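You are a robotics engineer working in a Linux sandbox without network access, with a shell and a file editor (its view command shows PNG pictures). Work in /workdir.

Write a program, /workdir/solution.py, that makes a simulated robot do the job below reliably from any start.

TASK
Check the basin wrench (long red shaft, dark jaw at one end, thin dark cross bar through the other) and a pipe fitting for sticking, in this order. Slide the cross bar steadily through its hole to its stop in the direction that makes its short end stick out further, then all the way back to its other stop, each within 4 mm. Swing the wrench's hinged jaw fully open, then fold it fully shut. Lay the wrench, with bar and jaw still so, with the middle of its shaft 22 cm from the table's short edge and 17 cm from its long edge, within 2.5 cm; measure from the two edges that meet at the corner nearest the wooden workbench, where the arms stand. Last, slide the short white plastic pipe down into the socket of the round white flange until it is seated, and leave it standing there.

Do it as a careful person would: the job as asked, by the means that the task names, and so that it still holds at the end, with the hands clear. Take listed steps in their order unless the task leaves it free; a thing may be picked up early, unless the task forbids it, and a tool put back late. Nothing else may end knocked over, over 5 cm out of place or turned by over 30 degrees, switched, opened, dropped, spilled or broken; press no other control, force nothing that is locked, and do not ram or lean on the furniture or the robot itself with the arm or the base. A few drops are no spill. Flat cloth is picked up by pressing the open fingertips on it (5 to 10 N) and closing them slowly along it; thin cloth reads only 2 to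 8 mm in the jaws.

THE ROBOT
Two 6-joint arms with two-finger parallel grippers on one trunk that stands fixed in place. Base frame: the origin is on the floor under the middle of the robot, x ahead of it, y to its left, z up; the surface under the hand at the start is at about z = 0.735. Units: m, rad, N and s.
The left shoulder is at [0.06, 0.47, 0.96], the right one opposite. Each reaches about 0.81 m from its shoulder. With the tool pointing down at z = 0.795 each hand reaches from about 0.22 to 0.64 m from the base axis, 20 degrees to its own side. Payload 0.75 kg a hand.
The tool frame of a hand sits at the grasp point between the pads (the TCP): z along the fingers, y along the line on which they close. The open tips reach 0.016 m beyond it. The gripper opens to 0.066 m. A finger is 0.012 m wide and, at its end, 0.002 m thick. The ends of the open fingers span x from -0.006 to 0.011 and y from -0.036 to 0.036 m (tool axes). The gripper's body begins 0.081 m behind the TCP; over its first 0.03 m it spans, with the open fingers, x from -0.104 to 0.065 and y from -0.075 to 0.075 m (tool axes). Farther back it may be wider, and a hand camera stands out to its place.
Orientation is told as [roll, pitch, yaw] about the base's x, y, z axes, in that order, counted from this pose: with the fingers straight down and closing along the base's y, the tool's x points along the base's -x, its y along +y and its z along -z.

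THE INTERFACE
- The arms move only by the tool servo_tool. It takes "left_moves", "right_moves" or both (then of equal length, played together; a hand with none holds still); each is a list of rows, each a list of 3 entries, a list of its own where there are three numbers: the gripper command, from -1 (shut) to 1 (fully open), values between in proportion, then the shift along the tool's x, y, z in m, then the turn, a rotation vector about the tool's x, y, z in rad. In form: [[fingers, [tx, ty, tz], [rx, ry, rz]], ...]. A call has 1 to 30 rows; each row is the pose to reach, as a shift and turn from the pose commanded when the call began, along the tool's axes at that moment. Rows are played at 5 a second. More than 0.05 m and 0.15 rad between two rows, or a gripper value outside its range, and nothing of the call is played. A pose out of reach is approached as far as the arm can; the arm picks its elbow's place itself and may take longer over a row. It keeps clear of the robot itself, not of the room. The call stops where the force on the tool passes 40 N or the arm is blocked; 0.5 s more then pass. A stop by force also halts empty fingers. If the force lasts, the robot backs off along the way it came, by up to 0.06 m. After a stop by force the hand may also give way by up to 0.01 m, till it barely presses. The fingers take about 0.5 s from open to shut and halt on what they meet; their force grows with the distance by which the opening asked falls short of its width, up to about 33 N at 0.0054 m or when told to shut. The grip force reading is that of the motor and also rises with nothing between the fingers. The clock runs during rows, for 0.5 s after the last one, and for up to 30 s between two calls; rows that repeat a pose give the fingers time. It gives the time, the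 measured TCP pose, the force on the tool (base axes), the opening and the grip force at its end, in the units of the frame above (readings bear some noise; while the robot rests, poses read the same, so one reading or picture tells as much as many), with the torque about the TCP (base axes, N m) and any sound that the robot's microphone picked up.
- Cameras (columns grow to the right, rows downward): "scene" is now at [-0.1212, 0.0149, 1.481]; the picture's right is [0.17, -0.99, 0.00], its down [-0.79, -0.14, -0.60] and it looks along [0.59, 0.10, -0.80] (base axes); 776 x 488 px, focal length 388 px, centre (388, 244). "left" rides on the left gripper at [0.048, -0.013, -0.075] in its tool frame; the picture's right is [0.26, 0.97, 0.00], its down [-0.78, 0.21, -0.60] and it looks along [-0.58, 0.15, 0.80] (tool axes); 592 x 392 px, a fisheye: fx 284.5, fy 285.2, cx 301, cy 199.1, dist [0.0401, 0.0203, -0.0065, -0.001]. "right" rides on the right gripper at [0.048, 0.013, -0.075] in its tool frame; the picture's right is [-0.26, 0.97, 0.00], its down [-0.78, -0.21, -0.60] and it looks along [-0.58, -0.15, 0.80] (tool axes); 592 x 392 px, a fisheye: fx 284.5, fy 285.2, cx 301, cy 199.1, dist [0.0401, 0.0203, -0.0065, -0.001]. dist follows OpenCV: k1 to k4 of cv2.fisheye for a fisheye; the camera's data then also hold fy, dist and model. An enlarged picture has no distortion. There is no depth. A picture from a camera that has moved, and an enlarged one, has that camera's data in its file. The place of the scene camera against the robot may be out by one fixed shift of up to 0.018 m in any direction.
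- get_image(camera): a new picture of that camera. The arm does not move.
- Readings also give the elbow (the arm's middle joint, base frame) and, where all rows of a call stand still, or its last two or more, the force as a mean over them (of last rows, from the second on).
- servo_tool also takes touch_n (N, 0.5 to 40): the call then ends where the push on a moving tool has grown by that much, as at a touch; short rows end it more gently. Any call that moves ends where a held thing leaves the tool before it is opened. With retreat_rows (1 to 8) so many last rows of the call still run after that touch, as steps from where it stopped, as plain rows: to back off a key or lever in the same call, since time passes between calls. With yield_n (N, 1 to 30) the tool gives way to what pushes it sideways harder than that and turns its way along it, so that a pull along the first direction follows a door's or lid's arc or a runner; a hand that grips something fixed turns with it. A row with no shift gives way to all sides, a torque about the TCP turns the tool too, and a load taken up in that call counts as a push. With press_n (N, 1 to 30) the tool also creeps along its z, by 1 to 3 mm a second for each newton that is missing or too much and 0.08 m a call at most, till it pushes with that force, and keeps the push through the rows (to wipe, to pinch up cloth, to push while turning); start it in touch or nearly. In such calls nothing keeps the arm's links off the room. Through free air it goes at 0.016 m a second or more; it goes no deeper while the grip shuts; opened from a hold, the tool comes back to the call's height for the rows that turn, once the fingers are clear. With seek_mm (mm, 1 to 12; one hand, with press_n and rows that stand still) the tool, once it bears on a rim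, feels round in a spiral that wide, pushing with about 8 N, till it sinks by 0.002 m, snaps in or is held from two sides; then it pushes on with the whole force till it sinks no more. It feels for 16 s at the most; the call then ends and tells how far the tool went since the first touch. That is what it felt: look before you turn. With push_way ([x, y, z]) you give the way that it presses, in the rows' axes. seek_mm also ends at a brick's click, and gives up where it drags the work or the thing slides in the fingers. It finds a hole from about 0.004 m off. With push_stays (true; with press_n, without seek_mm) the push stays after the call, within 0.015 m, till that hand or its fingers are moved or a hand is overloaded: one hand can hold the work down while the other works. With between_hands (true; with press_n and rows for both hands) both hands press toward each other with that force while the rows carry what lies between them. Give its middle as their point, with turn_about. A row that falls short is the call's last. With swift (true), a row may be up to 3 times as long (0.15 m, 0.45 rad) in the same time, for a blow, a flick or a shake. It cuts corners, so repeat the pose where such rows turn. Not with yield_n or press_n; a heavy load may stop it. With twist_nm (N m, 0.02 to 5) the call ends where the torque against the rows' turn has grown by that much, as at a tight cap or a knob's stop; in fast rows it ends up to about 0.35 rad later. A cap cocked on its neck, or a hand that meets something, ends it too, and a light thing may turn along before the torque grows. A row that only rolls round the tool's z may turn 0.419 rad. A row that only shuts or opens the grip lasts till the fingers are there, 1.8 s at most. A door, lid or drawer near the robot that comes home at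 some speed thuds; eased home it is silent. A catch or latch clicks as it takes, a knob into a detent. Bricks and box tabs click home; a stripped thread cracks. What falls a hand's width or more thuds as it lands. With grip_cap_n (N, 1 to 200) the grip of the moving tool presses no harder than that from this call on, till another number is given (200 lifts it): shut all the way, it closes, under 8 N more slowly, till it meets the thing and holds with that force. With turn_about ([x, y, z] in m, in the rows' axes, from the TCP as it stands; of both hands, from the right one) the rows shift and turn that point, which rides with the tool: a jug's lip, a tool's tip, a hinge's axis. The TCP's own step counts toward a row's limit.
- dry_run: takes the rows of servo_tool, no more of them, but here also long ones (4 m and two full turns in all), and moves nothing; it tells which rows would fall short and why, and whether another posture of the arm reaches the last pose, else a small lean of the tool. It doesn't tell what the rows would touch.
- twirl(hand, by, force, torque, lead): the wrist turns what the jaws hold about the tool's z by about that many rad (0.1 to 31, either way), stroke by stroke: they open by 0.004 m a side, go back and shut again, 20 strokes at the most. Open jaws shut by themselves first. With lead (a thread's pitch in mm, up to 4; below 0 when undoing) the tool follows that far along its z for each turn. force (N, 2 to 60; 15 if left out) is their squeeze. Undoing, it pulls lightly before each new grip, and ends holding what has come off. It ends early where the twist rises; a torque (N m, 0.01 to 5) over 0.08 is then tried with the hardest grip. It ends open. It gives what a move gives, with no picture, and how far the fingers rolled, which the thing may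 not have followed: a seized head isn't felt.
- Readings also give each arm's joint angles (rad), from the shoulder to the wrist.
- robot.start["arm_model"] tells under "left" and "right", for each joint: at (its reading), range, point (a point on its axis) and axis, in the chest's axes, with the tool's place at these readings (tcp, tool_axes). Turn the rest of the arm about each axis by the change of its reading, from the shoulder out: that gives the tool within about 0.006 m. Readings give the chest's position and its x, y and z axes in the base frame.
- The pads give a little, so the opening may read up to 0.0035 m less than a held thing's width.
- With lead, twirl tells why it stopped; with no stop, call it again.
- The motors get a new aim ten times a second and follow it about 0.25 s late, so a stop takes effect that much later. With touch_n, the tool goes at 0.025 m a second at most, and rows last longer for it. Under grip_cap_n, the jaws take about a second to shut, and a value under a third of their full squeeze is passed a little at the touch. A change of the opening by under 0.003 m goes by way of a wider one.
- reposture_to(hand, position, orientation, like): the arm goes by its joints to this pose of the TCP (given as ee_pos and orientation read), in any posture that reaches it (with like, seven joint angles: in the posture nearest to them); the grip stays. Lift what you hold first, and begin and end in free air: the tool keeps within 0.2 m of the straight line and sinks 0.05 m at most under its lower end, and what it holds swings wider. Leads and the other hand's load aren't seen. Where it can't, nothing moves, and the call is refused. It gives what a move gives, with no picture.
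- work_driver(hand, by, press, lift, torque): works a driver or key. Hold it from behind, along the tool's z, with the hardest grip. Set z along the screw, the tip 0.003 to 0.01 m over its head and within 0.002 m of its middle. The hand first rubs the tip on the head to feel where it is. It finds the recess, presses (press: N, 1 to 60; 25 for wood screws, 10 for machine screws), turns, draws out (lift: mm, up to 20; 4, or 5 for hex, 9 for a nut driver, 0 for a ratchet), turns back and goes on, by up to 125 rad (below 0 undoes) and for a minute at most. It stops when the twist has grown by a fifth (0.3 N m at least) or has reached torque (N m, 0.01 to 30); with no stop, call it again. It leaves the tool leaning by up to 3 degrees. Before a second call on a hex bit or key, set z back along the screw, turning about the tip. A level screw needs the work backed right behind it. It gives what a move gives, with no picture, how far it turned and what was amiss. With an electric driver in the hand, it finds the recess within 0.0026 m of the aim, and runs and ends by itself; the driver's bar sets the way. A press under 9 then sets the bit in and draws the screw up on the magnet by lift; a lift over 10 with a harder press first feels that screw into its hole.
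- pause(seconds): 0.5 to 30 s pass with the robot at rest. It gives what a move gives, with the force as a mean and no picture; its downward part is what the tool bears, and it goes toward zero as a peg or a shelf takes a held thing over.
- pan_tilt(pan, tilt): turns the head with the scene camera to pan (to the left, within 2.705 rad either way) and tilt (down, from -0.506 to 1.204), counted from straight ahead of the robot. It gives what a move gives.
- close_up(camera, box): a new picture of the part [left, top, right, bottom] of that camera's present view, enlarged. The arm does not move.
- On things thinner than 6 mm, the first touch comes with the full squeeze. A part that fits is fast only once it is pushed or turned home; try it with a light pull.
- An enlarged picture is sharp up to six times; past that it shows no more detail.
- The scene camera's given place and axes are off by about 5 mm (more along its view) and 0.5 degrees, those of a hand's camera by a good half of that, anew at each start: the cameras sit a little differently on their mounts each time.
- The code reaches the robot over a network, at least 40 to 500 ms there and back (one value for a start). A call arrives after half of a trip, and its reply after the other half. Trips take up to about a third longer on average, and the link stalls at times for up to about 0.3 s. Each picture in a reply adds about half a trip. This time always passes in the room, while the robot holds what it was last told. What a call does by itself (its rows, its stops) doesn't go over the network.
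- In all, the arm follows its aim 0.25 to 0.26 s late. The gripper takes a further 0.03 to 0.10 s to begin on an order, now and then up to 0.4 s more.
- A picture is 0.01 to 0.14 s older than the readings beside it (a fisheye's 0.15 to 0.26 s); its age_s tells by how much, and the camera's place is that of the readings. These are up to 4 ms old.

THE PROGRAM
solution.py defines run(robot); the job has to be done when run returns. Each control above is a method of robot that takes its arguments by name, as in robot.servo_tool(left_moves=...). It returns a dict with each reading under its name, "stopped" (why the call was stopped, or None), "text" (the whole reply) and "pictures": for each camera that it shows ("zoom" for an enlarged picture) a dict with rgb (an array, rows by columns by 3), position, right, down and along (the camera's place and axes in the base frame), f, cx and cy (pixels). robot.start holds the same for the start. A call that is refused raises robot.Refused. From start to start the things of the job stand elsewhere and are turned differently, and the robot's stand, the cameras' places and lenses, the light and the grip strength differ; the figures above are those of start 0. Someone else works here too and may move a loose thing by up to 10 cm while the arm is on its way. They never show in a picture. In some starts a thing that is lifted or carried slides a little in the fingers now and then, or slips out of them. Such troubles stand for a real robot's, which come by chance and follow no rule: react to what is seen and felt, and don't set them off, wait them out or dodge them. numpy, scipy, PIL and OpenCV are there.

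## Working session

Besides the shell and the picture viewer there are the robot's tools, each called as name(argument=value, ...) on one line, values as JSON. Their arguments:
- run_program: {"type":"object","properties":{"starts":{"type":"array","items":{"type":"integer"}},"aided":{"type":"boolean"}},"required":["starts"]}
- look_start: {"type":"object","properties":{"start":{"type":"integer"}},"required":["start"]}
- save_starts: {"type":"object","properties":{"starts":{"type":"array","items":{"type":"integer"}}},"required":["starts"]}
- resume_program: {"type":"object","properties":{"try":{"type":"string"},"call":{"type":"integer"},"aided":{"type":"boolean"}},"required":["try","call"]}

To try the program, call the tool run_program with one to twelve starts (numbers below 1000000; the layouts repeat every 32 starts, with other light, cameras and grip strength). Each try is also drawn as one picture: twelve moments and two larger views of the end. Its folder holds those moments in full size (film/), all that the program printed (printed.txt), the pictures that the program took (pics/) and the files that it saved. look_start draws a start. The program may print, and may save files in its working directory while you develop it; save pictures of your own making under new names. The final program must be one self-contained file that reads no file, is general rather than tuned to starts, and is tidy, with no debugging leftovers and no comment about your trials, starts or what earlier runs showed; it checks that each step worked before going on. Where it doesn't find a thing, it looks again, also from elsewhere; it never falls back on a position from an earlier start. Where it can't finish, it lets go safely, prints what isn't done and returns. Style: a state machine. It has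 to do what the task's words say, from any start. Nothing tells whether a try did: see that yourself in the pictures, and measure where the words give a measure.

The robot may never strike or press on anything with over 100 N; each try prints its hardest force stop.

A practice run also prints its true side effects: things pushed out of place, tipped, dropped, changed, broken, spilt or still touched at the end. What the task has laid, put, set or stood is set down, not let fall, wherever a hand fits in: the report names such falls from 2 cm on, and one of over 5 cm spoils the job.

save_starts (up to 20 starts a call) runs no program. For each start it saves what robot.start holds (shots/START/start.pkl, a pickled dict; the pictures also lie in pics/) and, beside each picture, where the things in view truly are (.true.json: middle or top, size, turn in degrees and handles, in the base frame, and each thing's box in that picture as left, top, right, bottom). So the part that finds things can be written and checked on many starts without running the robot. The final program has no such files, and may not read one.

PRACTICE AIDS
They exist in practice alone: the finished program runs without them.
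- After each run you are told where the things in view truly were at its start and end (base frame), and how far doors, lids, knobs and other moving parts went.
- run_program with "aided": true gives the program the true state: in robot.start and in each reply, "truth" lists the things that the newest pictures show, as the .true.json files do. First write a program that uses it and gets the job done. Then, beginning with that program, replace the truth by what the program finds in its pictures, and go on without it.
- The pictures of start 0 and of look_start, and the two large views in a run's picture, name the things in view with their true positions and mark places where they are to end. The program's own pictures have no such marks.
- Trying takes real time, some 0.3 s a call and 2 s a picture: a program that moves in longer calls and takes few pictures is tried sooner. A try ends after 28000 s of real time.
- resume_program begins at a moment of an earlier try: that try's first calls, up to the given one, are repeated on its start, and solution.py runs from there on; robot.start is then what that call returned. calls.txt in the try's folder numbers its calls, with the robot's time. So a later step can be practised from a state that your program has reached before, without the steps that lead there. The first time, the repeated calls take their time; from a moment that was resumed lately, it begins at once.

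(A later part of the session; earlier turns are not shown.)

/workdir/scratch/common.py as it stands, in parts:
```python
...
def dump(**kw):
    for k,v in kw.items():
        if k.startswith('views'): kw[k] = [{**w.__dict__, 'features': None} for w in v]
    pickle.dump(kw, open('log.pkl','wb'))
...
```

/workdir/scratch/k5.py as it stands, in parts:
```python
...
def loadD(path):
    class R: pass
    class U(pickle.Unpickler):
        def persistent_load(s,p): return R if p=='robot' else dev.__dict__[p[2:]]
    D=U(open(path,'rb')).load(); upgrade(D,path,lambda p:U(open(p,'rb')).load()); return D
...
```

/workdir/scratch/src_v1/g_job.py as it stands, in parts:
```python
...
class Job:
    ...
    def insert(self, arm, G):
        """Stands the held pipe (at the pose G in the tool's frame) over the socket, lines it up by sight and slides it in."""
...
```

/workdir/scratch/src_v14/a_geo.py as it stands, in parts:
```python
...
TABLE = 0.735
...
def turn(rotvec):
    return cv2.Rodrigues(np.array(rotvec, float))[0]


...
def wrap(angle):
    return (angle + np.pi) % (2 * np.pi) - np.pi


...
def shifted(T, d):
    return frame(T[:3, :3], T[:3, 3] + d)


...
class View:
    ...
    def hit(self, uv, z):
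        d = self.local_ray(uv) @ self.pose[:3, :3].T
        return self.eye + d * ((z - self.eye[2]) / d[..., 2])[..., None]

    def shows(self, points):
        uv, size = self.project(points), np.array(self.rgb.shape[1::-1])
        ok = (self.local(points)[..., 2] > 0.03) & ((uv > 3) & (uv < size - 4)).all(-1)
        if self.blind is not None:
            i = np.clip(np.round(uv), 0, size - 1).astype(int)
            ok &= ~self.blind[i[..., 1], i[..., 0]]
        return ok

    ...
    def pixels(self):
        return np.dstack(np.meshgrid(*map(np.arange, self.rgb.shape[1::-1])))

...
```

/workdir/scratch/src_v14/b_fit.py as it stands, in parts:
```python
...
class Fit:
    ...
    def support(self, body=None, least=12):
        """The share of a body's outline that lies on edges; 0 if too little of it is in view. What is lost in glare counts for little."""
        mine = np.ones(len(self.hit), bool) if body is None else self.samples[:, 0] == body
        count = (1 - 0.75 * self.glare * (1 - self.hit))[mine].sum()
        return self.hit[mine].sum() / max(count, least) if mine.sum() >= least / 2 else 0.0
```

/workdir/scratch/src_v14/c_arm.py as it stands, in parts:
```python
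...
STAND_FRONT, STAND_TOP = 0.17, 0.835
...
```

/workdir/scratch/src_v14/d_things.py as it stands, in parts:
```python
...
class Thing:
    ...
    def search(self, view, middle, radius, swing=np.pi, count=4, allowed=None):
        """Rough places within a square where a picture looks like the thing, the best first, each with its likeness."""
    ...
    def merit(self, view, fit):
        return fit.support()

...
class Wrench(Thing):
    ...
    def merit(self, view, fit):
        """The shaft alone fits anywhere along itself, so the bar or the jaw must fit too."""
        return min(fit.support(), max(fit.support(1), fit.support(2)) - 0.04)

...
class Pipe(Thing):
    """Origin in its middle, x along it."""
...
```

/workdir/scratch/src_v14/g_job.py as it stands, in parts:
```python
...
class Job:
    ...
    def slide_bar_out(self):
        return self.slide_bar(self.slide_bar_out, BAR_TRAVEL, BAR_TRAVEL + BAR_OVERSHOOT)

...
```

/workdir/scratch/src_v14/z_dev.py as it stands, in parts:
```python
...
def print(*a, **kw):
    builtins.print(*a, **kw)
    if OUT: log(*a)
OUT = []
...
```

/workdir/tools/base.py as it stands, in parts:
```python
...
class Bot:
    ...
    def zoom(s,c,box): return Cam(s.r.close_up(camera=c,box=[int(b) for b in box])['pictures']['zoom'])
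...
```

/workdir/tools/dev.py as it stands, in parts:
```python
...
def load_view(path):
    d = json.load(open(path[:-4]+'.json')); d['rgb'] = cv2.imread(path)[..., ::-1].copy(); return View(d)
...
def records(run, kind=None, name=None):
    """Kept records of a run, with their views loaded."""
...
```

View /workdir/scratch/o.png

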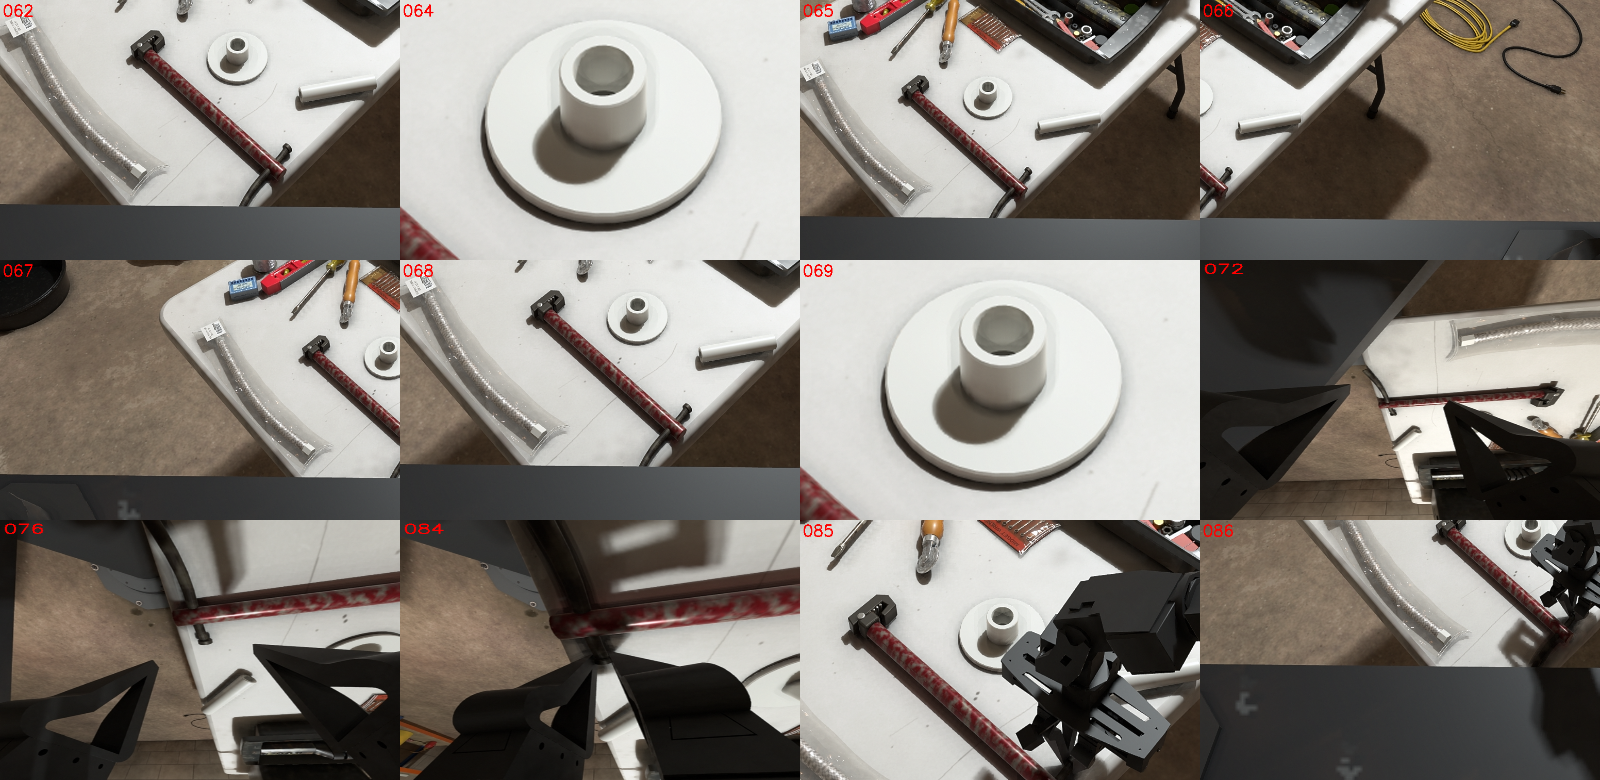

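```bash
cd /workdir && cat src/b_fit.py | sed -n 1,140p; cat > scratch/q6.py <<'E'
import sys; sys.path.insert(0,'tools'); sys.path.insert(0,'scratch')
from k5 import *
import dev
dev.OUT[:] = [open('/dev/null','w')]
def work(run):
    rows=[]; D=loadD(sorted(glob.glob(f'runs/{run}/ck_*slide_bar_out.pkl'))[0]); b=D['job'].bench; S=D['seen']
    t=S['white pipe stub']; P=np.array(t['centre'][:2]); off=b.wrench.x[:2]-S['basin wrench']['centre'][:2]
    tube=np.array(S['bagged supply tube']['centre'][:2]) if 'bagged supply tube' in S else None
    def add(v,middle,radius,true,kind):
        th=Pipe()
        for lk,x in th.search(v,middle,radius,allowed=b.on_table):
            if lk<0.1: continue
            fit=th.fit([v],x); d=turn(Z*np.radians(t['yaw']))[:2,:2].T@(fit.x[:2]-true)
            rows.append(dict(run=run,path=v.path,pose=v.pose,joints=v.joints,blind=np.packbits(v.blind),kind=kind,x=fit.x,lk=lk,support=fit.support(),merit=th.merit(v,fit),d=d,dyaw=wrap(2*(fit.x[3]-np.radians(t['yaw'])))/2))
    for r in records(run,'track'):
        if r['radius']!=0.06 or r['name']!='basin wrench': continue
        for v in r['views'][::2]:
            if v.shows(np.r_[P,TABLE]): add(v,P,0.1,P,'hand')
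            if tube is not None and v.shows(np.r_[tube,TABLE]): add(v,tube,0.14,P,'hand')
    for p,m in zip(sorted(glob.glob(f'runs/{run}/pics/*zoom.png'))[1:4],b.middles):
        v=load_view(p); v.path=p; v.pose=shifted(v.told,Z*b.lift); v.blind=v.hit(v.pixels(),STAND_TOP)[...,0]<STAND_FRONT+0.005
        add(v,m,0.25,P+off,'scene')
    return rows
if __name__=='__main__':
    from multiprocessing import Pool
    runs=[os.path.basename(p) for a in sys.argv[1:] for p in sorted(glob.glob('runs/'+a+'*'))]
    rows=sum(Pool(2).map(work,runs,1),[]); pickle.dump(rows,open('scratch/q6.pkl','wb')); print(len(rows))
E
time OMP_NUM_THREADS=1 OPENBLAS_NUM_THREADS=1 python3 scratch/q6.py 072_ 076_ 084_
```

```text
# ---------------------------------------------------------------- fitting models to pictures

RED, DARK, PALE, BRIGHT = range(4)
FINE_REACHES = (0.004, 0.002, 0.001, 0.0005)


def edge_features(rgb, keenness=1.0):
    """Redness, darkness, faint and plain brightness, each in units of a clear edge's slope."""
    L = np.log(cv2.GaussianBlur(rgb.astype(np.float32), (0, 0), 1.0) + 6)
    light = L.mean(2)
    return np.dstack([(L[..., 0] - L[..., 1]) / 0.06, -light / 0.025, keenness * light / 0.006, light / 0.05])


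def depth_in(hull, points):
    """How far 2D points lie inside a convex polygon (negative outside)."""
    e = unit(np.roll(hull, -1, 0) - hull)
    d = points[:, None] - hull
    return (e[:, 0] * d[..., 1] - e[:, 1] * d[..., 0]).min(1)


def along_polygon(corners, step):
    sides = np.roll(corners, -1, 0) - corners
    ends = np.r_[0, np.cumsum(norm(sides))]
    s = np.arange(step / 2, ends[-1], step)
    i = np.searchsorted(ends, s, 'right') - 1
    tangents = unit(sides[i])
    return corners[i] + tangents * (s - ends[i])[:, None], tangents


def outline(view, bodies, poses):
    """Edge points as rows of body, point, tangent (in the body's frame) and kind.

    A body is a list of convex parts: corners, kind, spacing of edge points and, for a mere rim, the way it faces.
    Solid parts hide each other; a rim is hidden by later bodies alone."""
    hulls = []
    for b, (parts, T) in enumerate(zip(bodies, poses)):
        for corners, kind, step, *facing in parts:
            world = apply(T, corners)
            if facing and unit(view.eye - world[0]) @ T[:3, :3] @ facing[0] < 0.15:
                continue
            uv = view.project(world)
            i = cv2.convexHull(uv.astype(np.float32), returnPoints=False).ravel()
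            if len(i) > 2:
                hulls.append((b, corners[i], uv[i], kind, step, not facing))
    rows = [np.zeros((0, 8))]
    for n, (b, corners, _, kind, step, solid) in enumerate(hulls):
        points, tangents = along_polygon(corners, step)
        uv = view.project(apply(poses[b], points))
        ok = np.ones(len(uv), bool)
        for m, other in enumerate(hulls):
            if m != n and other[5] and (solid or other[0] > b):
                ok &= depth_in(other[2], uv) < -0.05
        rows.append(np.c_[np.full(len(uv), b), points, tangents, np.full(len(uv), kind)][ok])
    return np.vstack(rows)


def placed(samples, poses, ahead=0.0):
    world = np.empty((len(samples), 3))
    for b, T in enumerate(poses):
        mine = samples[:, 0] == b
        world[mine] = apply(T, samples[mine, 1:4] + ahead * samples[mine, 4:7])
    return world


def find_edges(view, samples, poses, reach):
    """For each edge point: pixel, normal, pixels per metre, and the offsets and strengths of nearby edges."""
    world = placed(samples, poses)
    uv = view.project(world)
    tangent = view.project(placed(samples, poses, 0.001)) - uv
    normal = unit(np.c_[tangent[:, 1], -tangent[:, 0]])
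    scale = view.f / view.local(world)[:, 2]
    span = int(np.clip(reach * np.median(scale), 4, 90))
    steps = np.arange(-span - 5, span + 6)
    kind = samples[:, 7].astype(int)
    if view.features is None:
        view.features = edge_features(view.rgb)
    profile = 0
    for k in np.linspace(-1, 1, 7):
        mid = uv + tangent * k * np.where(kind == RED, 4.0, 0.8)[:, None]
        q = (mid[:, None] + steps[:, None] * normal[:, None]).astype(np.float32)
        strip = cv2.remap(view.features, q[..., 0], q[..., 1], cv2.INTER_LINEAR, borderMode=cv2.BORDER_REPLICATE)
        profile = profile + strip[np.arange(len(uv)), :, kind] / 7
    slope = (profile[:, :-2] - profile[:, 2:]) / 2
    sharp = slope - cv2.filter2D(slope, -1, np.array([[0.5, 0, 0, 0, 0, 0, 0, 0, 0.5]]), borderType=cv2.BORDER_REPLICATE)
    slope = np.where((kind == PALE)[:, None], np.clip(sharp * np.sign(slope), 0, 2 * np.abs(slope)), slope)[:, 3:-3]
    a, b, c = slope[:, :-2], slope[:, 1:-1], slope[:, 2:]
    peak = (b > a) & (b >= c) & (b > 0.3)
    strength = np.where(peak, b * b / (1 + b * b), 0)
    offset = steps[5:-5] + np.where(peak, 0.5 * (a - c) / np.minimum(a - 2 * b + c, -1e-6), 0)
    best = np.argsort(-strength, 1)[:, :6]
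    return uv, normal, scale, np.take_along_axis(offset, best, 1), np.take_along_axis(strength, best, 1)


class Fit:
    """Moves a model till its outline lies on the pictures' edges.

    poses_of(x) gives the bodies' poses; spread tells how far each part of x may be from the guess."""

    def __init__(self, views, bodies, poses_of, guess, spread, reaches=(0.008, 0.004, 0.002)):
        guess, spread = np.array(guess, float), np.array(spread, float)
        free = np.flatnonzero(spread > 0)
        prior = np.diag(spread[free] ** -2.0)
        self.x, self.doubt = guess.copy(), spread.copy()
        self.samples, self.hit, self.glare = np.zeros((0, 8)), np.zeros(0), np.zeros(0)
        for reach in reaches:
            poses = poses_of(self.x)
            moved = [poses_of(self.x + 1e-5 * (np.arange(len(guess)) == j)) for j in free]
            rows = []
            marks = []  # dev
            for view in views:
                samples = outline(view, bodies, poses)
                samples = samples[view.shows(placed(samples, poses))]
                if len(samples):
                    uv, normal, scale, offset, strength = find_edges(view, samples, poses, reach)
                    J = np.stack([((view.project(placed(samples, m)) - uv) * normal).sum(1) / 1e-5 for m in moved], 1)
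                    rows.append((J, offset, strength, scale, samples, view.glare(uv)))
                    marks.append(np.c_[np.full(len(uv), views.index(view)), uv, normal])  # dev
            if not rows:
                return
            J, offset, strength, scale, self.samples, self.glare = (np.concatenate(c) for c in zip(*rows))
            self.marks = np.concatenate(marks)  # dev
            dx = np.zeros(len(free))
            for s in np.geomspace(reach / 2, max(reach / 10, 0.0002), 14):
                sigma = np.maximum(s * scale, 0.8)
                w = strength * np.exp(-0.5 * ((offset - (J @ dx)[:, None]) / sigma[:, None]) ** 2)
                w *= (0.3 / sigma ** 2 / (w.sum(1) + 0.15))[:, None]
                A = prior + J.T @ (J * w.sum(1)[:, None])
                dx = np.linalg.solve(A, J.T @ (w * offset).sum(1) + prior @ (guess - self.x)[free])
            self.x[free] += dx
            self.doubt[free] = np.sqrt(np.diag(np.linalg.inv(A)))
            near = np.abs(offset - (J @ dx)[:, None]) < np.maximum(0.0007 * scale, 1.5)[:, None]
            self.hit = (strength * near).max(1)

    def support(self, body=None, least=12):
        """The share of a body's outline that lies on edges; 0 if too little of it is in view. What is lost in glare counts for little."""
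        mine = np.ones(len(self.hit), bool) if body is None else self.samples[:, 0] == body
        count = (1 - 0.75 * self.glare * (1 - self.hit))[mine].sum()
        return self.hit[mine].sum() / max(count, least) if mine.sum() >= least / 2 else 0.0


1852
real	4m2.010s
user	7m42.835s
sys	0m6.653s
```

```bash
cd /workdir && ls && wc -l src/*.py && df -h . | tail -1 && cat src/e_bench.py
```

```text
__pycache__
pics
runs
scratch
shots
solution.py
src
start0
tools
   182 src/a_geo.py
   140 src/b_fit.py
   342 src/c_arm.py
   355 src/d_things.py
   203 src/e_bench.py
   264 src/f_plan.py
   558 src/g_job.py
    74 src/z_dev.py
  2118 total
/dev/vda        252G   26G   56G  32% /
# ---------------------------------------------------------------- the table as the scene camera sees it

GOAL_FROM_EDGES = np.array([0.22, 0.17])
MAP_MIDDLE, MAP_CELLS, MAP_CELL = np.array([0.45, 0.0]), 330, 0.002
LOW_CLUTTER = 0.025
STRAY = 0.11
NO_DISCS = np.zeros((0, 4))


def signed_distance(mask):
    mask = mask.astype(np.uint8)
    return (cv2.distanceTransform(1 - mask, cv2.DIST_L2, 5) - cv2.distanceTransform(mask, cv2.DIST_L2, 5)) * MAP_CELL


def large(mask, area):
    """Those patches of a map that are larger than this."""
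    _, patches, stats, _ = cv2.connectedComponentsWithStats(mask)
    return (stats[:, cv2.CC_STAT_AREA] * MAP_CELL ** 2 > area)[patches] & (patches > 0)


class Bench:
    """The table, the job's things on it, and a map of all else that lies there."""

    def __init__(self, robot):
        self.robot = robot
        self.table, self.wrench, self.pipe, self.flange = Table(), Wrench(), Pipe(), Flange()
        self.things = [self.wrench, self.flange, self.pipe]
        self.whole = self.middles = self.goal = None
        self.low = self.tall = self.eaves = np.inf
        self.lift = 0.0
        self.told = []

    def look(self, middle=None, half=0.0):
        size = self.robot.start['pictures']['scene']['rgb'].shape[1::-1]
        box = [0, 0, *size]
        if middle is not None:
            uv = self.whole.project(np.c_[middle[:2] + TABLE_CORNERS * half, np.full(4, TABLE)])
            box = np.r_[np.clip(uv.min(0), 0, np.subtract(size, 60)), np.clip(uv.max(0), 60, size)].round().astype(int).tolist()
        view = View(self.robot.close_up(camera='scene', box=box)['pictures']['zoom'])
        view.pose = shifted(view.told, Z * self.lift)
        view.blind = view.hit(view.pixels(), STAND_TOP)[..., 0] < STAND_FRONT + 0.005
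        return view

    def lifted(self, views, lift):
        """Corrects the camera's height, in these views and in all later ones."""
        self.lift = lift
        for view in views:
            view.pose = shifted(view.told, Z * lift)
        return views

    def tiles(self):
        return [self.look(middle, (0.25, 0.3)) for middle in self.middles]

    def find_table(self, pan):
        def before_robot(places, yaws):
            return places[..., 0] - TABLE_HALF[0] * abs(np.cos(yaws)) - TABLE_HALF[1] * abs(np.sin(yaws)) > -0.1

        self.robot.pan_tilt(pan=pan, tilt=0.85)
        self.lift = 0.0
        self.middles = [turn(Z * pan) @ [0.43, y, 0] for y in (0, -0.3, 0.3)]
        self.whole = self.look()
        found = self.table.sightings([self.whole], np.array([0.6, 0]), 0.8, allowed=before_robot)
        if not found or found[0][1].support() < 0.4:
            raise Trouble('the table is not found')
        self.table.x = found[0][1].x

    def find_goal(self, tiles):
        """Corrects the camera's height by the wrench's length, then measures off the goal from the corner nearest the robot.
        A jaw that seems a little open is more likely a wrong length."""
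        wrench, table = self.wrench, self.table
        view = self.look(wrench.x, wrench.size + 0.01)
        pixel, trials = view.project(wrench.x[:3]), []
        for lift in np.arange(-10, 11) * 0.004:
            for _, fit in wrench.sightings(self.lifted([view], lift), view.hit(pixel, wrench.x[2]), 0.015, 0.03, count=2)[:1]:
                fit = wrench.refined([view], fit)
                trials.append((fit.support() - 0.6 * min(abs(fit.x[ANGLE]), 0.25), lift, fit.x))
        score, lift, x = max(trials, key=first_of, default=(0, None, None))
        if score < wrench.least_support - 0.15:
            raise Trouble('the wrench is unclear')
        spread = np.r_[0.01, 0.01, 0.005, wrench.spread[3:5], 0.005]
        fit = Fit(self.lifted([view], lift), wrench.bodies, wrench.poses, x, spread, (0.002, 0.001))
        wrench.x = np.r_[fit.x[:2], x[2], fit.x[3:]]
        table.x = table.fit(self.lifted([self.whole] + tiles, lift + x[2] - fit.x[2]), table.x).x
        corner = min(TABLE_CORNERS, key=lambda c: norm(apply(table.pose, [*c * TABLE_HALF, 0])[:2]))
        self.goal = apply(table.pose, [*corner * (TABLE_HALF - GOAL_FROM_EDGES), 0])
        log('table', table.x.round(4), round(float(fit.support()), 2), 'lift', round(self.lift, 4), 'goal', self.goal.round(4))  # dev

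    def on_table(self, places, yaws):
        return self.table.inside(places) > 0

    def on_flange(self, x):
        """Whether the wrench would rest on the flange's plate at this place."""
        return norm(self.wrench.discs(x)[:, :2] - self.flange.x[:2]).min() < PLATE_RADIUS

    def confirm(self, thing):
        """Tells whether a close picture shows the thing at its last known place."""
        return thing.placed and thing.track([self.look(thing.x, thing.size + 0.01)])

    def find(self, thing, views, middles, radius):
        """Searches pictures for a thing, and takes the best place. The scene camera is not believed against a hand's,
        and far from its last place the thing must show more clearly."""
        found = [(score, fit, view) for view, middle in zip(views, middles)
                 for score, fit in thing.sightings([view], middle, radius, allowed=self.on_table)]
        log('   find', thing.name, [(round(float(s), 2), round(float(f.support()), 2), f.x[:2].round(3).tolist()) for s, f, _ in sorted(found, key=first_of, reverse=True)[:5]])  # dev
        for score, fit, view in sorted(found, key=first_of, reverse=True):
            believed = view.joints is not None or not thing.refuted(fit.x)
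            far = thing.placed and norm((fit.x - thing.x)[:2]) > STRAY
            if believed and score > thing.least_score + 0.08 * far and thing.merit(view, fit) > thing.least_support:
                thing.adopt([view], fit)
                thing.placed = True
                return True
        return False

    def new_place(self, thing, hand_view):
        """Where a thing seems to have been moved to, as seen past the arm at work; else None. Each such place is told only once.
        In the hand's own view, shadows pass for the pipe too easily."""
        view = self.look(thing.x, thing.size + STRAY)
        keep('watch', [hand_view, view], name=thing.name, x=thing.x)  # dev
        if any(fit and norm((fit.x - thing.x)[:2]) < 0.015 for fit in map(thing.spot, ([view], [hand_view]))):
            return None
        trial, views = copy.copy(thing), [view] if thing is self.pipe else [view, hand_view]
        if self.find(trial, views, [thing.x] * 2, STRAY) and min(norm(trial.x[:2] - x[:2]) for x in [thing.x] + self.told) > 0.02:
            self.told.append(trial.x)
            return trial.x
        return None

    def map_clutter(self, views):
        """Maps the distance to whatever else lies on the table, and to the big dark things, which are tall and overhang their shadows.
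        A clear wrapping shows only as a slight dimming round its contents. What reaches up to the wrench may go on behind it.
        The eaves are kept from map to map, for a thing that comes to lie under them hides their shadow."""
        size = 2 * MAP_CELLS + 1
        busy, dim, dark, black = np.zeros((4, size, size), np.uint8)
        for view in views:
            rgb, shown = view.from_above(MAP_MIDDLE, MAP_CELLS, MAP_CELL, TABLE)
            L = (np.log(rgb + 6.0) - np.log(view.white + 6.0)).astype(np.float32)
            light = L.mean(2)
            sharp = np.abs(light - cv2.GaussianBlur(light, (0, 0), 1.5)) > 0.09
            busy |= shown & (sharp | (np.ptp(L, axis=2) > 0.6) | (light < -1.7))
            dim |= shown & (np.abs(light - cv2.dilate(cv2.blur(light, (5, 5)), np.ones((41, 41))) + 0.32) < 0.17)
            dark |= shown & (L.max(2) < -0.8)
            black |= shown & (light < -1.6)
        own, shade = self.covered(views[0], self.things), self.covered(views[0], self.things, 0.7)
        s = np.arange(-MAP_CELLS, MAP_CELLS + 1) * MAP_CELL
        places = np.dstack([*np.meshgrid(s + MAP_MIDDLE[0], s + MAP_MIDDLE[1]), np.full(own.shape, TABLE)])
        busy &= (self.table.inside(places) > 0.022) & (views[0].hit(views[0].project(places), STAND_TOP)[..., 0] > STAND_FRONT + 0.028)
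        low = large(cv2.morphologyEx(busy * (1 - shade), cv2.MORPH_CLOSE, np.ones((5, 5))), 0.0001)
        low |= (signed_distance(low) < 0.014) & (busy > own)
        low |= (signed_distance(low) < 0.026) & (cv2.morphologyEx(dim, cv2.MORPH_OPEN, np.ones((4, 4))) > shade)
        dark |= signed_distance(cv2.medianBlur(black * low, 11)) < 0.012
        dark = large(cv2.medianBlur(dark * (1 - own) * (signed_distance(low) < 0.035), 11), 0.008)
        tall = signed_distance(signed_distance(dark) < 0.03) < -0.028
        low |= (signed_distance(low) < 0.016) & (self.covered(views[0], [self.wrench]) > 0)
        self.low, self.tall = signed_distance(low) + 0.003, signed_distance(tall)
        self.eaves = np.minimum(self.eaves, self.tall)

    def covered(self, view, things, shadow=0.0):
        """A map of what things hide from a view, with shadows that are so long for their height."""
        mask = np.zeros((2 * MAP_CELLS + 1,) * 2, np.uint8)
        for x, y, top, radius in np.vstack([thing.discs() for thing in things]):
            for point in view.hit(view.project([[x, y, TABLE], [x, y, top]]), TABLE):
                cv2.circle(mask, self.cells(point).tolist(), int((radius + 0.009 + shadow * (top - TABLE)) / MAP_CELL), 1, -1)
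        return mask

    def cells(self, points):
        return np.clip(np.round((points[..., :2] - MAP_MIDDLE) / MAP_CELL).astype(int) + MAP_CELLS, 0, 2 * MAP_CELLS)

    def clutter_gap(self, discs):
        """How far discs (x, y, the height of their bottom, radius) keep from the clutter."""
        c, r = self.cells(discs).T
        height = discs[:, 2] - TABLE
        layers = (self.low[r, c], LOW_CLUTTER), (np.where(height < LOW_CLUTTER, self.tall[r, c], self.eaves[r, c]), TALL_CLUTTER)
        return min(np.maximum(distance - discs[:, 3], height - top).min() for distance, top in layers)

    def overhang(self, discs):
        """Grows as discs get under the eaves of a tall thing, from where they cannot be lifted high."""
        c, r = self.cells(discs).T
        return 2 * nearness((self.eaves[r, c] - discs[:, 3]).min())

    def headroom(self, points):
        """How far points must keep over the table to pass the tall things; it falls off steeply beside them."""
        c, r = self.cells(points).T
        return TALL_CLUTTER + 0.008 - 2 * np.maximum(self.eaves[r, c] - 0.012, 0)

    def crowding(self, discs, *but, leeway=0.0):
        """Grows as discs near the clutter or the job's things."""
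        others = np.vstack([NO_DISCS] + [thing.discs() for thing in self.things if thing not in but])
        return 0.5 * nearness(self.clutter_gap(discs) - leeway) + nearness(disc_gap(discs, others))

    def exposure(self, discs):
        """Grows as a thing nears the table's rim or goes out of sight behind the robot's stand."""
        rim = (self.table.inside(discs) - discs[:, 3]).min()
        return nearness((rim - 0.01) / 4) + 0.3 * nearness((discs[:, 0].min() - STAND_FRONT - 0.02) / 4)


def disc_gap(discs, others):
    apart = norm(discs[:, None, :2] - others[:, :2]) - discs[:, None, 3] - others[:, 3]
    return np.maximum(apart, discs[:, None, 2] - others[:, 2]).min(initial=1.0)


def nearness(distance):
    return max(0.0, 1 - distance / 0.006) ** 2
```

```bash
cd /workdir && cat src/d_things.py
```

```text
# ---------------------------------------------------------------- the things

class Chart:
    """A view as seen from above, to try a thing at all places of a square at once."""

    def __init__(self, view, thing, middle, radius):
        self.view, self.thing, self.middle = view, thing, np.array(middle[:2])
        self.n, self.pad = int(radius / thing.cell), int(thing.size / thing.cell) + 4
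        self.layers, self.answers = {}, {}

    def layer(self, level):
        if level not in self.layers:
            rgb, shown = self.view.from_above(self.middle, self.n + self.pad, self.thing.cell, TABLE + 0.008 * level + 0.001)
            features = edge_features(rgb)
            slopes = [cv2.Sobel(features, cv2.CV_32F, dx, 1 - dx) / 8 for dx in (1, 0)]
            self.layers[level] = shown, *slopes, self.thing.paint(cv2.blur(rgb, (3, 3)), self.view.white)
        return self.layers[level]

    def answer(self, level, kind, way):
        """Where there is an edge of this kind that faces this way; with no kind, where the colour suits."""
        if (level, kind, way) not in self.answers:
            shown, gx, gy, value = self.layer(level)
            if kind is not None:
                gx, gy = gx[..., kind], gy[..., kind]
                slope = gx ** 2 + gy ** 2 + 1e-6
                facing = -(gx * np.cos(way * np.pi / 12) + gy * np.sin(way * np.pi / 12)) / np.sqrt(slope)
                value = (facing if kind == PALE else np.maximum(facing, 0)) ** 10 * slope / (1 + slope)
            self.answers[level, kind, way] = np.dstack([value * shown, shown]).astype(np.float32)
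        return self.answers[level, kind, way]

    def tally(self, points, kinds=None, angles=0.0):
        """The mean answer at these points, for each shift of them; it fades where too few of them are in view."""
        size = 2 * self.n + 1
        cells = np.clip(np.round((points[:, :2] - self.middle) / self.thing.cell).astype(int) + self.pad, 0, 2 * self.pad)
        levels = np.round((points[:, 2] - TABLE) / 0.008).astype(int)
        ways = np.round(angles * 12 / np.pi).astype(int) % 24
        total = np.zeros((size, size, 2), np.float32)
        for r, c, *key in np.broadcast(cells[:, 1], cells[:, 0], levels, kinds, ways):
            total += self.answer(*key)[r:r + size, c:c + size]
        return total[..., 0] / np.maximum(total[..., 1], max(0.55 * total[self.n, self.n, 1], 0.2 * len(points)))


class Thing:
    """A thing that lies flat; x holds its x, y, z and yaw, and whatever else of it can move."""

    cell = 0.002
    reaches = (0.006, 0.003, 0.002, 0.001)
    period = 2 * np.pi
    weight = 0.0

    def __init__(self):
        self.x = np.array(self.rest, float)
        self.placed = False
        self.misses = []

    def poses(self, x):
        return [flat_frame(*x[:4])] * len(self.bodies)

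    @property
    def pose(self):
        return flat_frame(*self.x[:4])

    def paint(self, rgb, white):
        """How well colours suit the thing, from 0 to 1."""
        L = np.log(rgb + 6.0) - np.log(white + 6.0)
        return np.clip((L.mean(-1) + 1.5) / 0.5, 0, 1) * np.clip((0.55 - np.ptp(L, axis=-1)) / 0.2, 0, 1)

    def likeness(self, chart, poses):
        """How much each place of a chart looks like the thing, from 0 to 1."""
        view = chart.view
        samples = outline(view, self.bodies, poses)
        samples = samples[::1 + len(samples) // 130]
        points = placed(samples, poses)
        along = view.hit(view.project(placed(samples, poses, 0.001)), points[:, 2]) - points
        edges = chart.tally(points, samples[:, 7].astype(int), np.arctan2(along[:, 0], -along[:, 1]))
        return edges * chart.tally(apply(poses[0], self.core)) ** 2

    def search(self, view, middle, radius, swing=np.pi, count=4, allowed=None):
        """Rough places within a square where a picture looks like the thing, the best first, each with its likeness."""
        chart = Chart(view, self, middle, radius)
        step = 1.6 * self.cell / self.size
        n = int(min(swing, self.period / 2) / step + 0.5)
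        yaws = self.x[3] + np.arange(-n, n + 1) * step
        s = np.arange(-chart.n, chart.n + 1) * self.cell
        places = np.dstack(np.meshgrid(middle[0] + s, middle[1] + s))
        best, turns = np.zeros((2, len(s), len(s)))
        for yaw in yaws:
            score = self.likeness(chart, self.poses(np.r_[middle[:2], self.x[2], yaw, self.x[4:]]))
            turns[score > best] = yaw
            best = np.maximum(best, score)
        if allowed is not None:
            best *= allowed(places, turns)
        found = []
        for _ in range(count):
            r, c = np.unravel_index(best.argmax(), best.shape)
            found.append((best[r, c], np.r_[places[r, c], self.x[2], turns[r, c], self.x[4:]]))
            cv2.circle(best, (int(c), int(r)), 2 if radius < 0.05 else 6, 0, -1)
        return found

    def fit(self, views, guess, reaches=None):
        return Fit(views, self.bodies, self.poses, guess, self.spread, reaches or self.reaches)

    def merit(self, view, fit):
        return fit.support()

    def sightings(self, views, *square, **options):
        """Fits to the views from the places that a search of the first one gives, the best first, each with its score."""
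        found = [(likeness, self.fit(views, x)) for likeness, x in self.search(views[0], *square, **options) if likeness > 0.02]
        return sorted(((likeness * self.merit(views[0], fit), fit) for likeness, fit in found), key=first_of, reverse=True)

    def adopt(self, views, fit):
        self.x = fit.x

    def spot(self, views):
        """Its fit to the views near its last place, or None."""
        keep('track', views, name=self.name, x=self.x, radius=0.025)  # dev
        found = self.sightings(views, self.x, 0.025, 0.25) + self.sightings(views, self.x, 0.005, 0.03, count=1)
        fits = [(self.merit(views[0], fit), fit) for score, fit in found if score > 0.45 * self.least_score]
        merit, fit = max(fits, key=first_of, default=(0, None))
        log('   track', self.name, [(round(float(score), 2), round(float(fit.support()), 2), ((fit.x - self.x)[:4] * 1000).round().tolist()) for score, fit in sorted(found, key=lambda f: -f[1].support())[:1]])  # dev
        return fit if merit > self.least_support else None

    def track(self, views):
        """Corrects its place by the views. Tells whether they show it."""
        fit = self.spot(views)
        if fit is not None:
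            self.adopt(views, fit)
        return fit is not None

    def in_depth(self, views, radius):
        """Its place, with the height, as views from several sides have it; None if they don't show it."""
        fits = []
        for height in (0, -0.005, 0.005):
            trial = copy.copy(self)
            trial.x = np.r_[self.x[:2], self.x[2] + height, self.x[3:]]
            fits += [Fit(views, self.bodies, self.poses, fit.x, np.r_[self.spread[:2], 0.005, self.spread[3:]], self.reaches)
                     for _, fit in trial.sightings(views, trial.x, radius, 0.12, count=2)[:1]]
        best = max(fits, key=Fit.support, default=None)
        log('   depth', [(round(float(f.support()), 2), round((f.x[2] - self.x[2]) * 1000, 1)) for f in fits])  # dev
        return best.x if best and best.support() > self.least_support else None

    def lost_in_glare(self, view):
        points = apply(self.pose, self.core)
        return view.glare(view.project(points[view.shows(points)])).sum() > 0.8 * len(points)

    def missed(self):
        self.misses.append(self.x)
        self.placed = not self.refuted(self.x)

    def refuted(self, x):
        """Whether a hand has twice failed to find it there."""
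        return sum(norm(x[:2] - miss[:2]) < 0.02 for miss in self.misses) > 1

    def discs(self, x=None, top=True):
        """The room that it takes, as rows of x, y, the height of its top or bottom, and a radius."""
        poses = self.poses(self.x if x is None else x)
        return np.vstack([np.c_[apply(T, d[:, :3])[:, :2], TABLE + d[:, 2] * top, d[:, 3]] for T, d in zip(poses, self.room)])


def spots(a, b, height, radius, n=1):
    return np.c_[np.linspace(a, b, n), np.full(n, height), np.full(n, radius)]


SLIDE, ANGLE = 4, 5
SHAFT_RADIUS = 0.0088
BAR_TRAVEL = 0.030
BAR_LINE = np.array([[-0.1210, -0.0218], [-0.1231, -0.0064], [-0.1238, 0.0166], [-0.1248, 0.0346],
                     [-0.1277, 0.0546], [-0.1341, 0.0766], [-0.1432, 0.1002]])
CAP_LENGTH = 0.0047
JAW_TRAVEL = np.radians(60)
JAW_PIVOT = np.array([0.1408, 0.0039, 0.001])


def wrench_bodies():
    line = np.c_[BAR_LINE, np.full(len(BAR_LINE), -0.001)]
    shaft = [(rod([-0.14, 0, -0.001], [0.126, 0, 0.001], SHAFT_RADIUS), RED, 0.003),
             (prism([(0.125, -0.0082), (0.1396, -0.0082), (0.1396, 0.0082), (0.125, 0.0082)], -0.01, 0.012), DARK, 0.0015)]
    bar = [(rod(a, b, 0.0043, 16), DARK, 0.002) for a, b in zip(line, line[1:])]
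    bar.append((rod(line[0], line[0] + CAP_LENGTH * unit(line[0] - line[1]), 0.0063, 24), DARK, 0.001))
    back = [(0.0008, 0.0122), (0.0109, 0.0082), (0.0121, -0.0307), (0.0026, -0.0399), (0.0002, -0.029)]
    hook = [(0.0026, -0.0399), (-0.0131, -0.0352), (-0.0142, -0.0196), (0.0002, -0.018)]
    jaw = [(prism(part, -0.0087, 0.0087), DARK, 0.0015) for part in (back, hook)]
    return [shaft, bar, jaw]


class Wrench(Thing):
    """Origin in the shaft's middle, x toward the jaw, y toward the bar's long end; the bar slides and the jaw turns."""

    name = 'basin wrench'
    size = 0.19
    cell = 0.003
    weight = 5.0
    rest = (0, 0, TABLE + 0.009, 0, 0.01, 0)
    spread = (0.01, 0.01, 0, 0.04, 0.01, 0.1)
    bodies = wrench_bodies()
    head = [bodies[0], [], bodies[2] + [(ring([0.0005, -0.0009, 0.0122], Z, 0.0039, 24), BRIGHT, 0.0007, Z)]]
    core = np.linspace([-0.13, 0, 0], [0.12, 0, 0], 26)
    room = [spots((-0.133, 0), (0.135, 0), 0.02, 0.01, 24),
            np.vstack([spots(a, b, 0.014, 0.006, 3)[:2] for a, b in zip(BAR_LINE, BAR_LINE[1:])] + [spots(BAR_LINE[-1], 0, 0.014, 0.006)]),
            spots((0.002, 0.002), (-0.001, -0.026), 0.02, 0.014, 3)]
    least_score, least_support = 0.26, 0.4
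    seen = None

    def merit(self, view, fit):
        """The shaft alone fits anywhere along itself, so the bar or the jaw must fit too."""
        return min(fit.support(), max(fit.support(1), fit.support(2)) - 0.04)

    def refined(self, views, fit):
        """The best fit with the bar and the jaw tried all along their ways. The shadow under the bar's cap passes for the cap,
        so a fit one cap further out wins if it is nearly as good."""
        for body, j, travel, low in ((1, SLIDE, BAR_TRAVEL, -0.25), (2, ANGLE, JAW_TRAVEL, -0.12)):
            if fit.support(body) > 0:
                starts = [np.where(np.arange(6) == j, value, fit.x) for value in np.linspace(0, travel, 5)]
                fit = max([fit] + [self.fit(views, x) for x in starts], key=lambda f: f.support() * (low < f.x[j] / travel < 1.12))
        further = self.fit(views, fit.x + CAP_LENGTH * (np.arange(6) == SLIDE), (0.0015, 0.001))
        return further if further.support() > fit.support() - 0.045 or fit.x[SLIDE] < -CAP_LENGTH / 2 else fit

    def head_fit(self, views, x):
        """A fit to the head alone, whose bright rivet pins the hinge. In the whole, an error of length passes for a turn of the jaw."""
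        starts = [np.r_[apply(flat_frame(*x[:4]), X * along), x[3:5], x[5] + along * swing]
                  for along in np.arange(-2, 3) * 0.002 for swing in (-30, 30)]
        return max((Fit(views, self.head, self.poses, start, (0.004, 0.004, 0, 0.01, 0, 0.1), FINE_REACHES[1:]) for start in starts),
                   key=lambda fit: fit.support(2))

    def adopt(self, views, fit):
        """A part that is not seen well stays as it was."""
        fit = self.refined(views, fit)
        head = self.head_fit(views, fit.x) if fit.support(2) > 0 else fit
        cap = apply(self.poses(fit.x)[1], [*BAR_LINE[0], 0])
        self.seen = {SLIDE: fit.support(1) > 0.5 and fit.doubt[SLIDE] < 0.001 and any(view.shows(cap) for view in views),
                     ANGLE: head.support(2) > 0.55 and head.doubt[ANGLE] < 0.02}
        log('   parts', [round(float(fit.support(b)), 2) for b in range(3)], (fit.doubt * 1000).round(1), 'slide', round(fit.x[4] * 1000, 1), 'jaw', round(np.degrees(fit.x[5]), 1), round(np.degrees(head.x[5]), 1), round(float(head.support(2)), 2))  # dev
        self.x = np.where([self.seen.get(j, True) for j in range(6)], np.r_[fit.x[:ANGLE], head.x[ANGLE]], self.x)

    def poses(self, x):
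        T = flat_frame(*x[:4])
        return [T, T @ frame(p=-Y * x[4]), T @ frame(turn(Z * x[5]), JAW_PIVOT)]

    def paint(self, rgb, white):
        L = np.log(rgb + 6.0) - np.log(white + 6.0)
        return np.clip((L[..., 0] - L[..., 1] - 0.15) / 0.25, 0, 1)


PIPE_LENGTH, PIPE_RADIUS = 0.110, 0.01065
PIPE_RIMS = (PIPE_RADIUS, PALE), (0.0079, DARK)
PIPE_SKIN = np.vstack([ring(X * x * PIPE_LENGTH, X, PIPE_RADIUS, 12) for x in np.linspace(-0.5, 0.5, 9)])


class Pipe(Thing):
    """Origin in its middle, x along it."""

    name = 'white pipe'
    size = 0.09
    period = np.pi
    rest = (0, 0, TABLE + PIPE_RADIUS, 0)
    spread = (0.01, 0.01, 0, 0.08)
    bodies = [[(rod(-X * PIPE_LENGTH / 2, X * PIPE_LENGTH / 2, PIPE_RADIUS), PALE, 0.002)]
              + [(ring(way * PIPE_LENGTH / 2, X, radius), kind, 0.0015, way) for way in (X, -X) for radius, kind in PIPE_RIMS]]
    core = np.array([(x, y, 0) for x in np.linspace(-0.04, 0.04, 7) for y in (-0.007, 0, 0.007)])
    room = [spots((-0.046, 0), (0.046, 0), 2 * PIPE_RADIUS, 0.012, 9)]
    least_score, least_support = 0.19, 0.62
    halo = np.array([(x, y, 0) for x in np.linspace(-0.05, 0.05, 6) for y in (-0.03, -0.02, 0.02, 0.03)])
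    beyond = np.array([(x, y, 0) for x in (0.068, 0.075, 0.082) for y in (-0.012, -0.006, 0, 0.006, 0.012)])

    def likeness(self, chart, poses):
        """Its shading runs along it, and stops at its ends."""
        grain, *ends = (chart.tally(apply(poses[0], points), PALE, yaw_of(poses[0]) + np.pi / 2)
                        for points in (self.core, self.beyond, -self.beyond))
        return super().likeness(chart, poses) * chart.tally(apply(poses[0], self.halo)) * grain * (1 - 0.8 * ends[0]) * (1 - 0.8 * ends[1])

    def fit(self, views, guess):
        """The best fit from places across it, for its shadow may pass for a part of it, and then along it, for its ends are faint."""
        def best(guess, shifts, reaches):
            starts = [np.r_[apply(flat_frame(*guess), shift), guess[3]] for shift in shifts]
            return max((Thing.fit(self, views, x, reaches) for x in starts), key=lambda fit: self.merit(views[0], fit))

        across = best(guess, np.outer([0, -0.011, 0.011], Y), self.reaches)
        return best(across.x, np.outer([0, -1, 1, -2, 2, -3, 3, -4, 4], X * 0.003), self.reaches[2:])

    def merit(self, view, fit):
        """Its shading runs smoothly round it, unless a hand's shadow lies on it; another thing within the outline makes a step."""
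        if view.joints is not None:
            return fit.support()
        T, s = flat_frame(*fit.x), np.linspace(-0.8, 0.8, 17)
        across = unit(np.cross(T[:3, 0], view.eye - T[:3, 3])) * PIPE_RADIUS
        points = apply(T, np.outer(np.linspace(-0.045, 0.045, 13), X))[:, None] + np.outer(s, across)
        uv, whole = view.project(points).astype(np.float32), view.shows(points).all(1)
        if whole.sum() < 3:
            return 0.0
        light = cv2.remap(view.features[..., BRIGHT], uv[..., 0], uv[..., 1], cv2.INTER_LINEAR)[whole]
        roughness = np.median(np.polyfit(s, light.T, 3, full=True)[1]) / len(s)
        return fit.support() / (1 + (roughness / 1.8) ** 2)


PLATE_RADIUS, PLATE_TOP = 0.045, 0.006
BOSS_RADIUS, BOSS_TOP, BORE_RADIUS = 0.0164, 0.032, 0.0116


class Flange(Thing):
    """Origin under its middle."""

    name = 'flange'
    size = 0.05
    period = 0.0
    rest = (0, 0, TABLE, 0)
    spread = (0.01, 0.01, 0, 0)
    bodies = [[(ring(Z * PLATE_TOP, Z, PLATE_RADIUS, 48), PALE, 0.003, Z)],
              [(rod(Z * PLATE_TOP, Z * BOSS_TOP, BOSS_RADIUS), PALE, 0.002),
               (ring(Z * BOSS_TOP, Z, BOSS_RADIUS), PALE, 0.002, Z),
               (ring(Z * BOSS_TOP, Z, BORE_RADIUS), PALE, 0.001, Z)]]
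    core = ring(Z * PLATE_TOP, Z, 0.036, 16)
    room = [spots((0, 0), 0, PLATE_TOP, PLATE_RADIUS), spots((0, 0), 0, BOSS_TOP, BOSS_RADIUS)]
    least_score, least_support = 0.3, 0.55


STANDING = Flange.bodies + [[(rod(Z * BOSS_TOP, Z * (PLATE_TOP + PIPE_LENGTH), PIPE_RADIUS), PALE, 0.004)]
                            + [(ring(Z * (PLATE_TOP + PIPE_LENGTH), Z, radius), kind, 0.001, Z) for radius, kind in PIPE_RIMS]]
STANDING_SPREAD = (0.01, 0.01, 0.005, 0.015, 0.015)


def standing_poses(x):
    """The flange at x[:2], and the pipe in it, x[2] above its seat and leaning by x[3:]."""
    T = flat_frame(x[0], x[1], TABLE, 0)
    return [T, T, T @ frame(turn([x[3], x[4], 0]), Z * x[2])]


TABLE_HALF = np.array([0.61, 0.30])
TABLE_CORNERS = np.array([[1, 1], [-1, 1], [-1, -1], [1, -1]])


class Table(Thing):
    """Origin in the middle of its top, x along its long edges."""

    name = 'table'
    size = 0.7
    cell = 0.014
    period = np.pi
    reaches = (0.04, 0.02, 0.01, 0.005)
    rest = (0, 0, TABLE, 0)
    spread = (0.03, 0.03, 0, 0.05)
    bodies = [[(np.vstack([ring([*(c * (TABLE_HALF - 0.055)), z], Z, r) for c in TABLE_CORNERS
                           for z, r in ((0, 0.045), (-0.003, 0.052), (-0.01, 0.055))]), BRIGHT, 0.008)]]
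    core = np.array([(x, y, 0) for x in np.linspace(-0.56, 0.56, 9) for y in np.linspace(-0.26, 0.26, 5)])

    def paint(self, rgb, white):
        """Anything but the brownish floor may be the table or lie on it."""
        L = np.log(rgb + 6.0) - np.log(white + 6.0)
        return 1 - np.clip((L[..., 0] - L[..., 2] - 0.15) / 0.1, 0, 1) * (L.mean(-1) > -1.2)

    def inside(self, points):
        """How far points lie within its edges."""
        local = (np.asarray(points)[..., :2] - self.x[:2]) @ self.pose[:2, :2]
        return (TABLE_HALF - np.abs(local)).min(-1)
```

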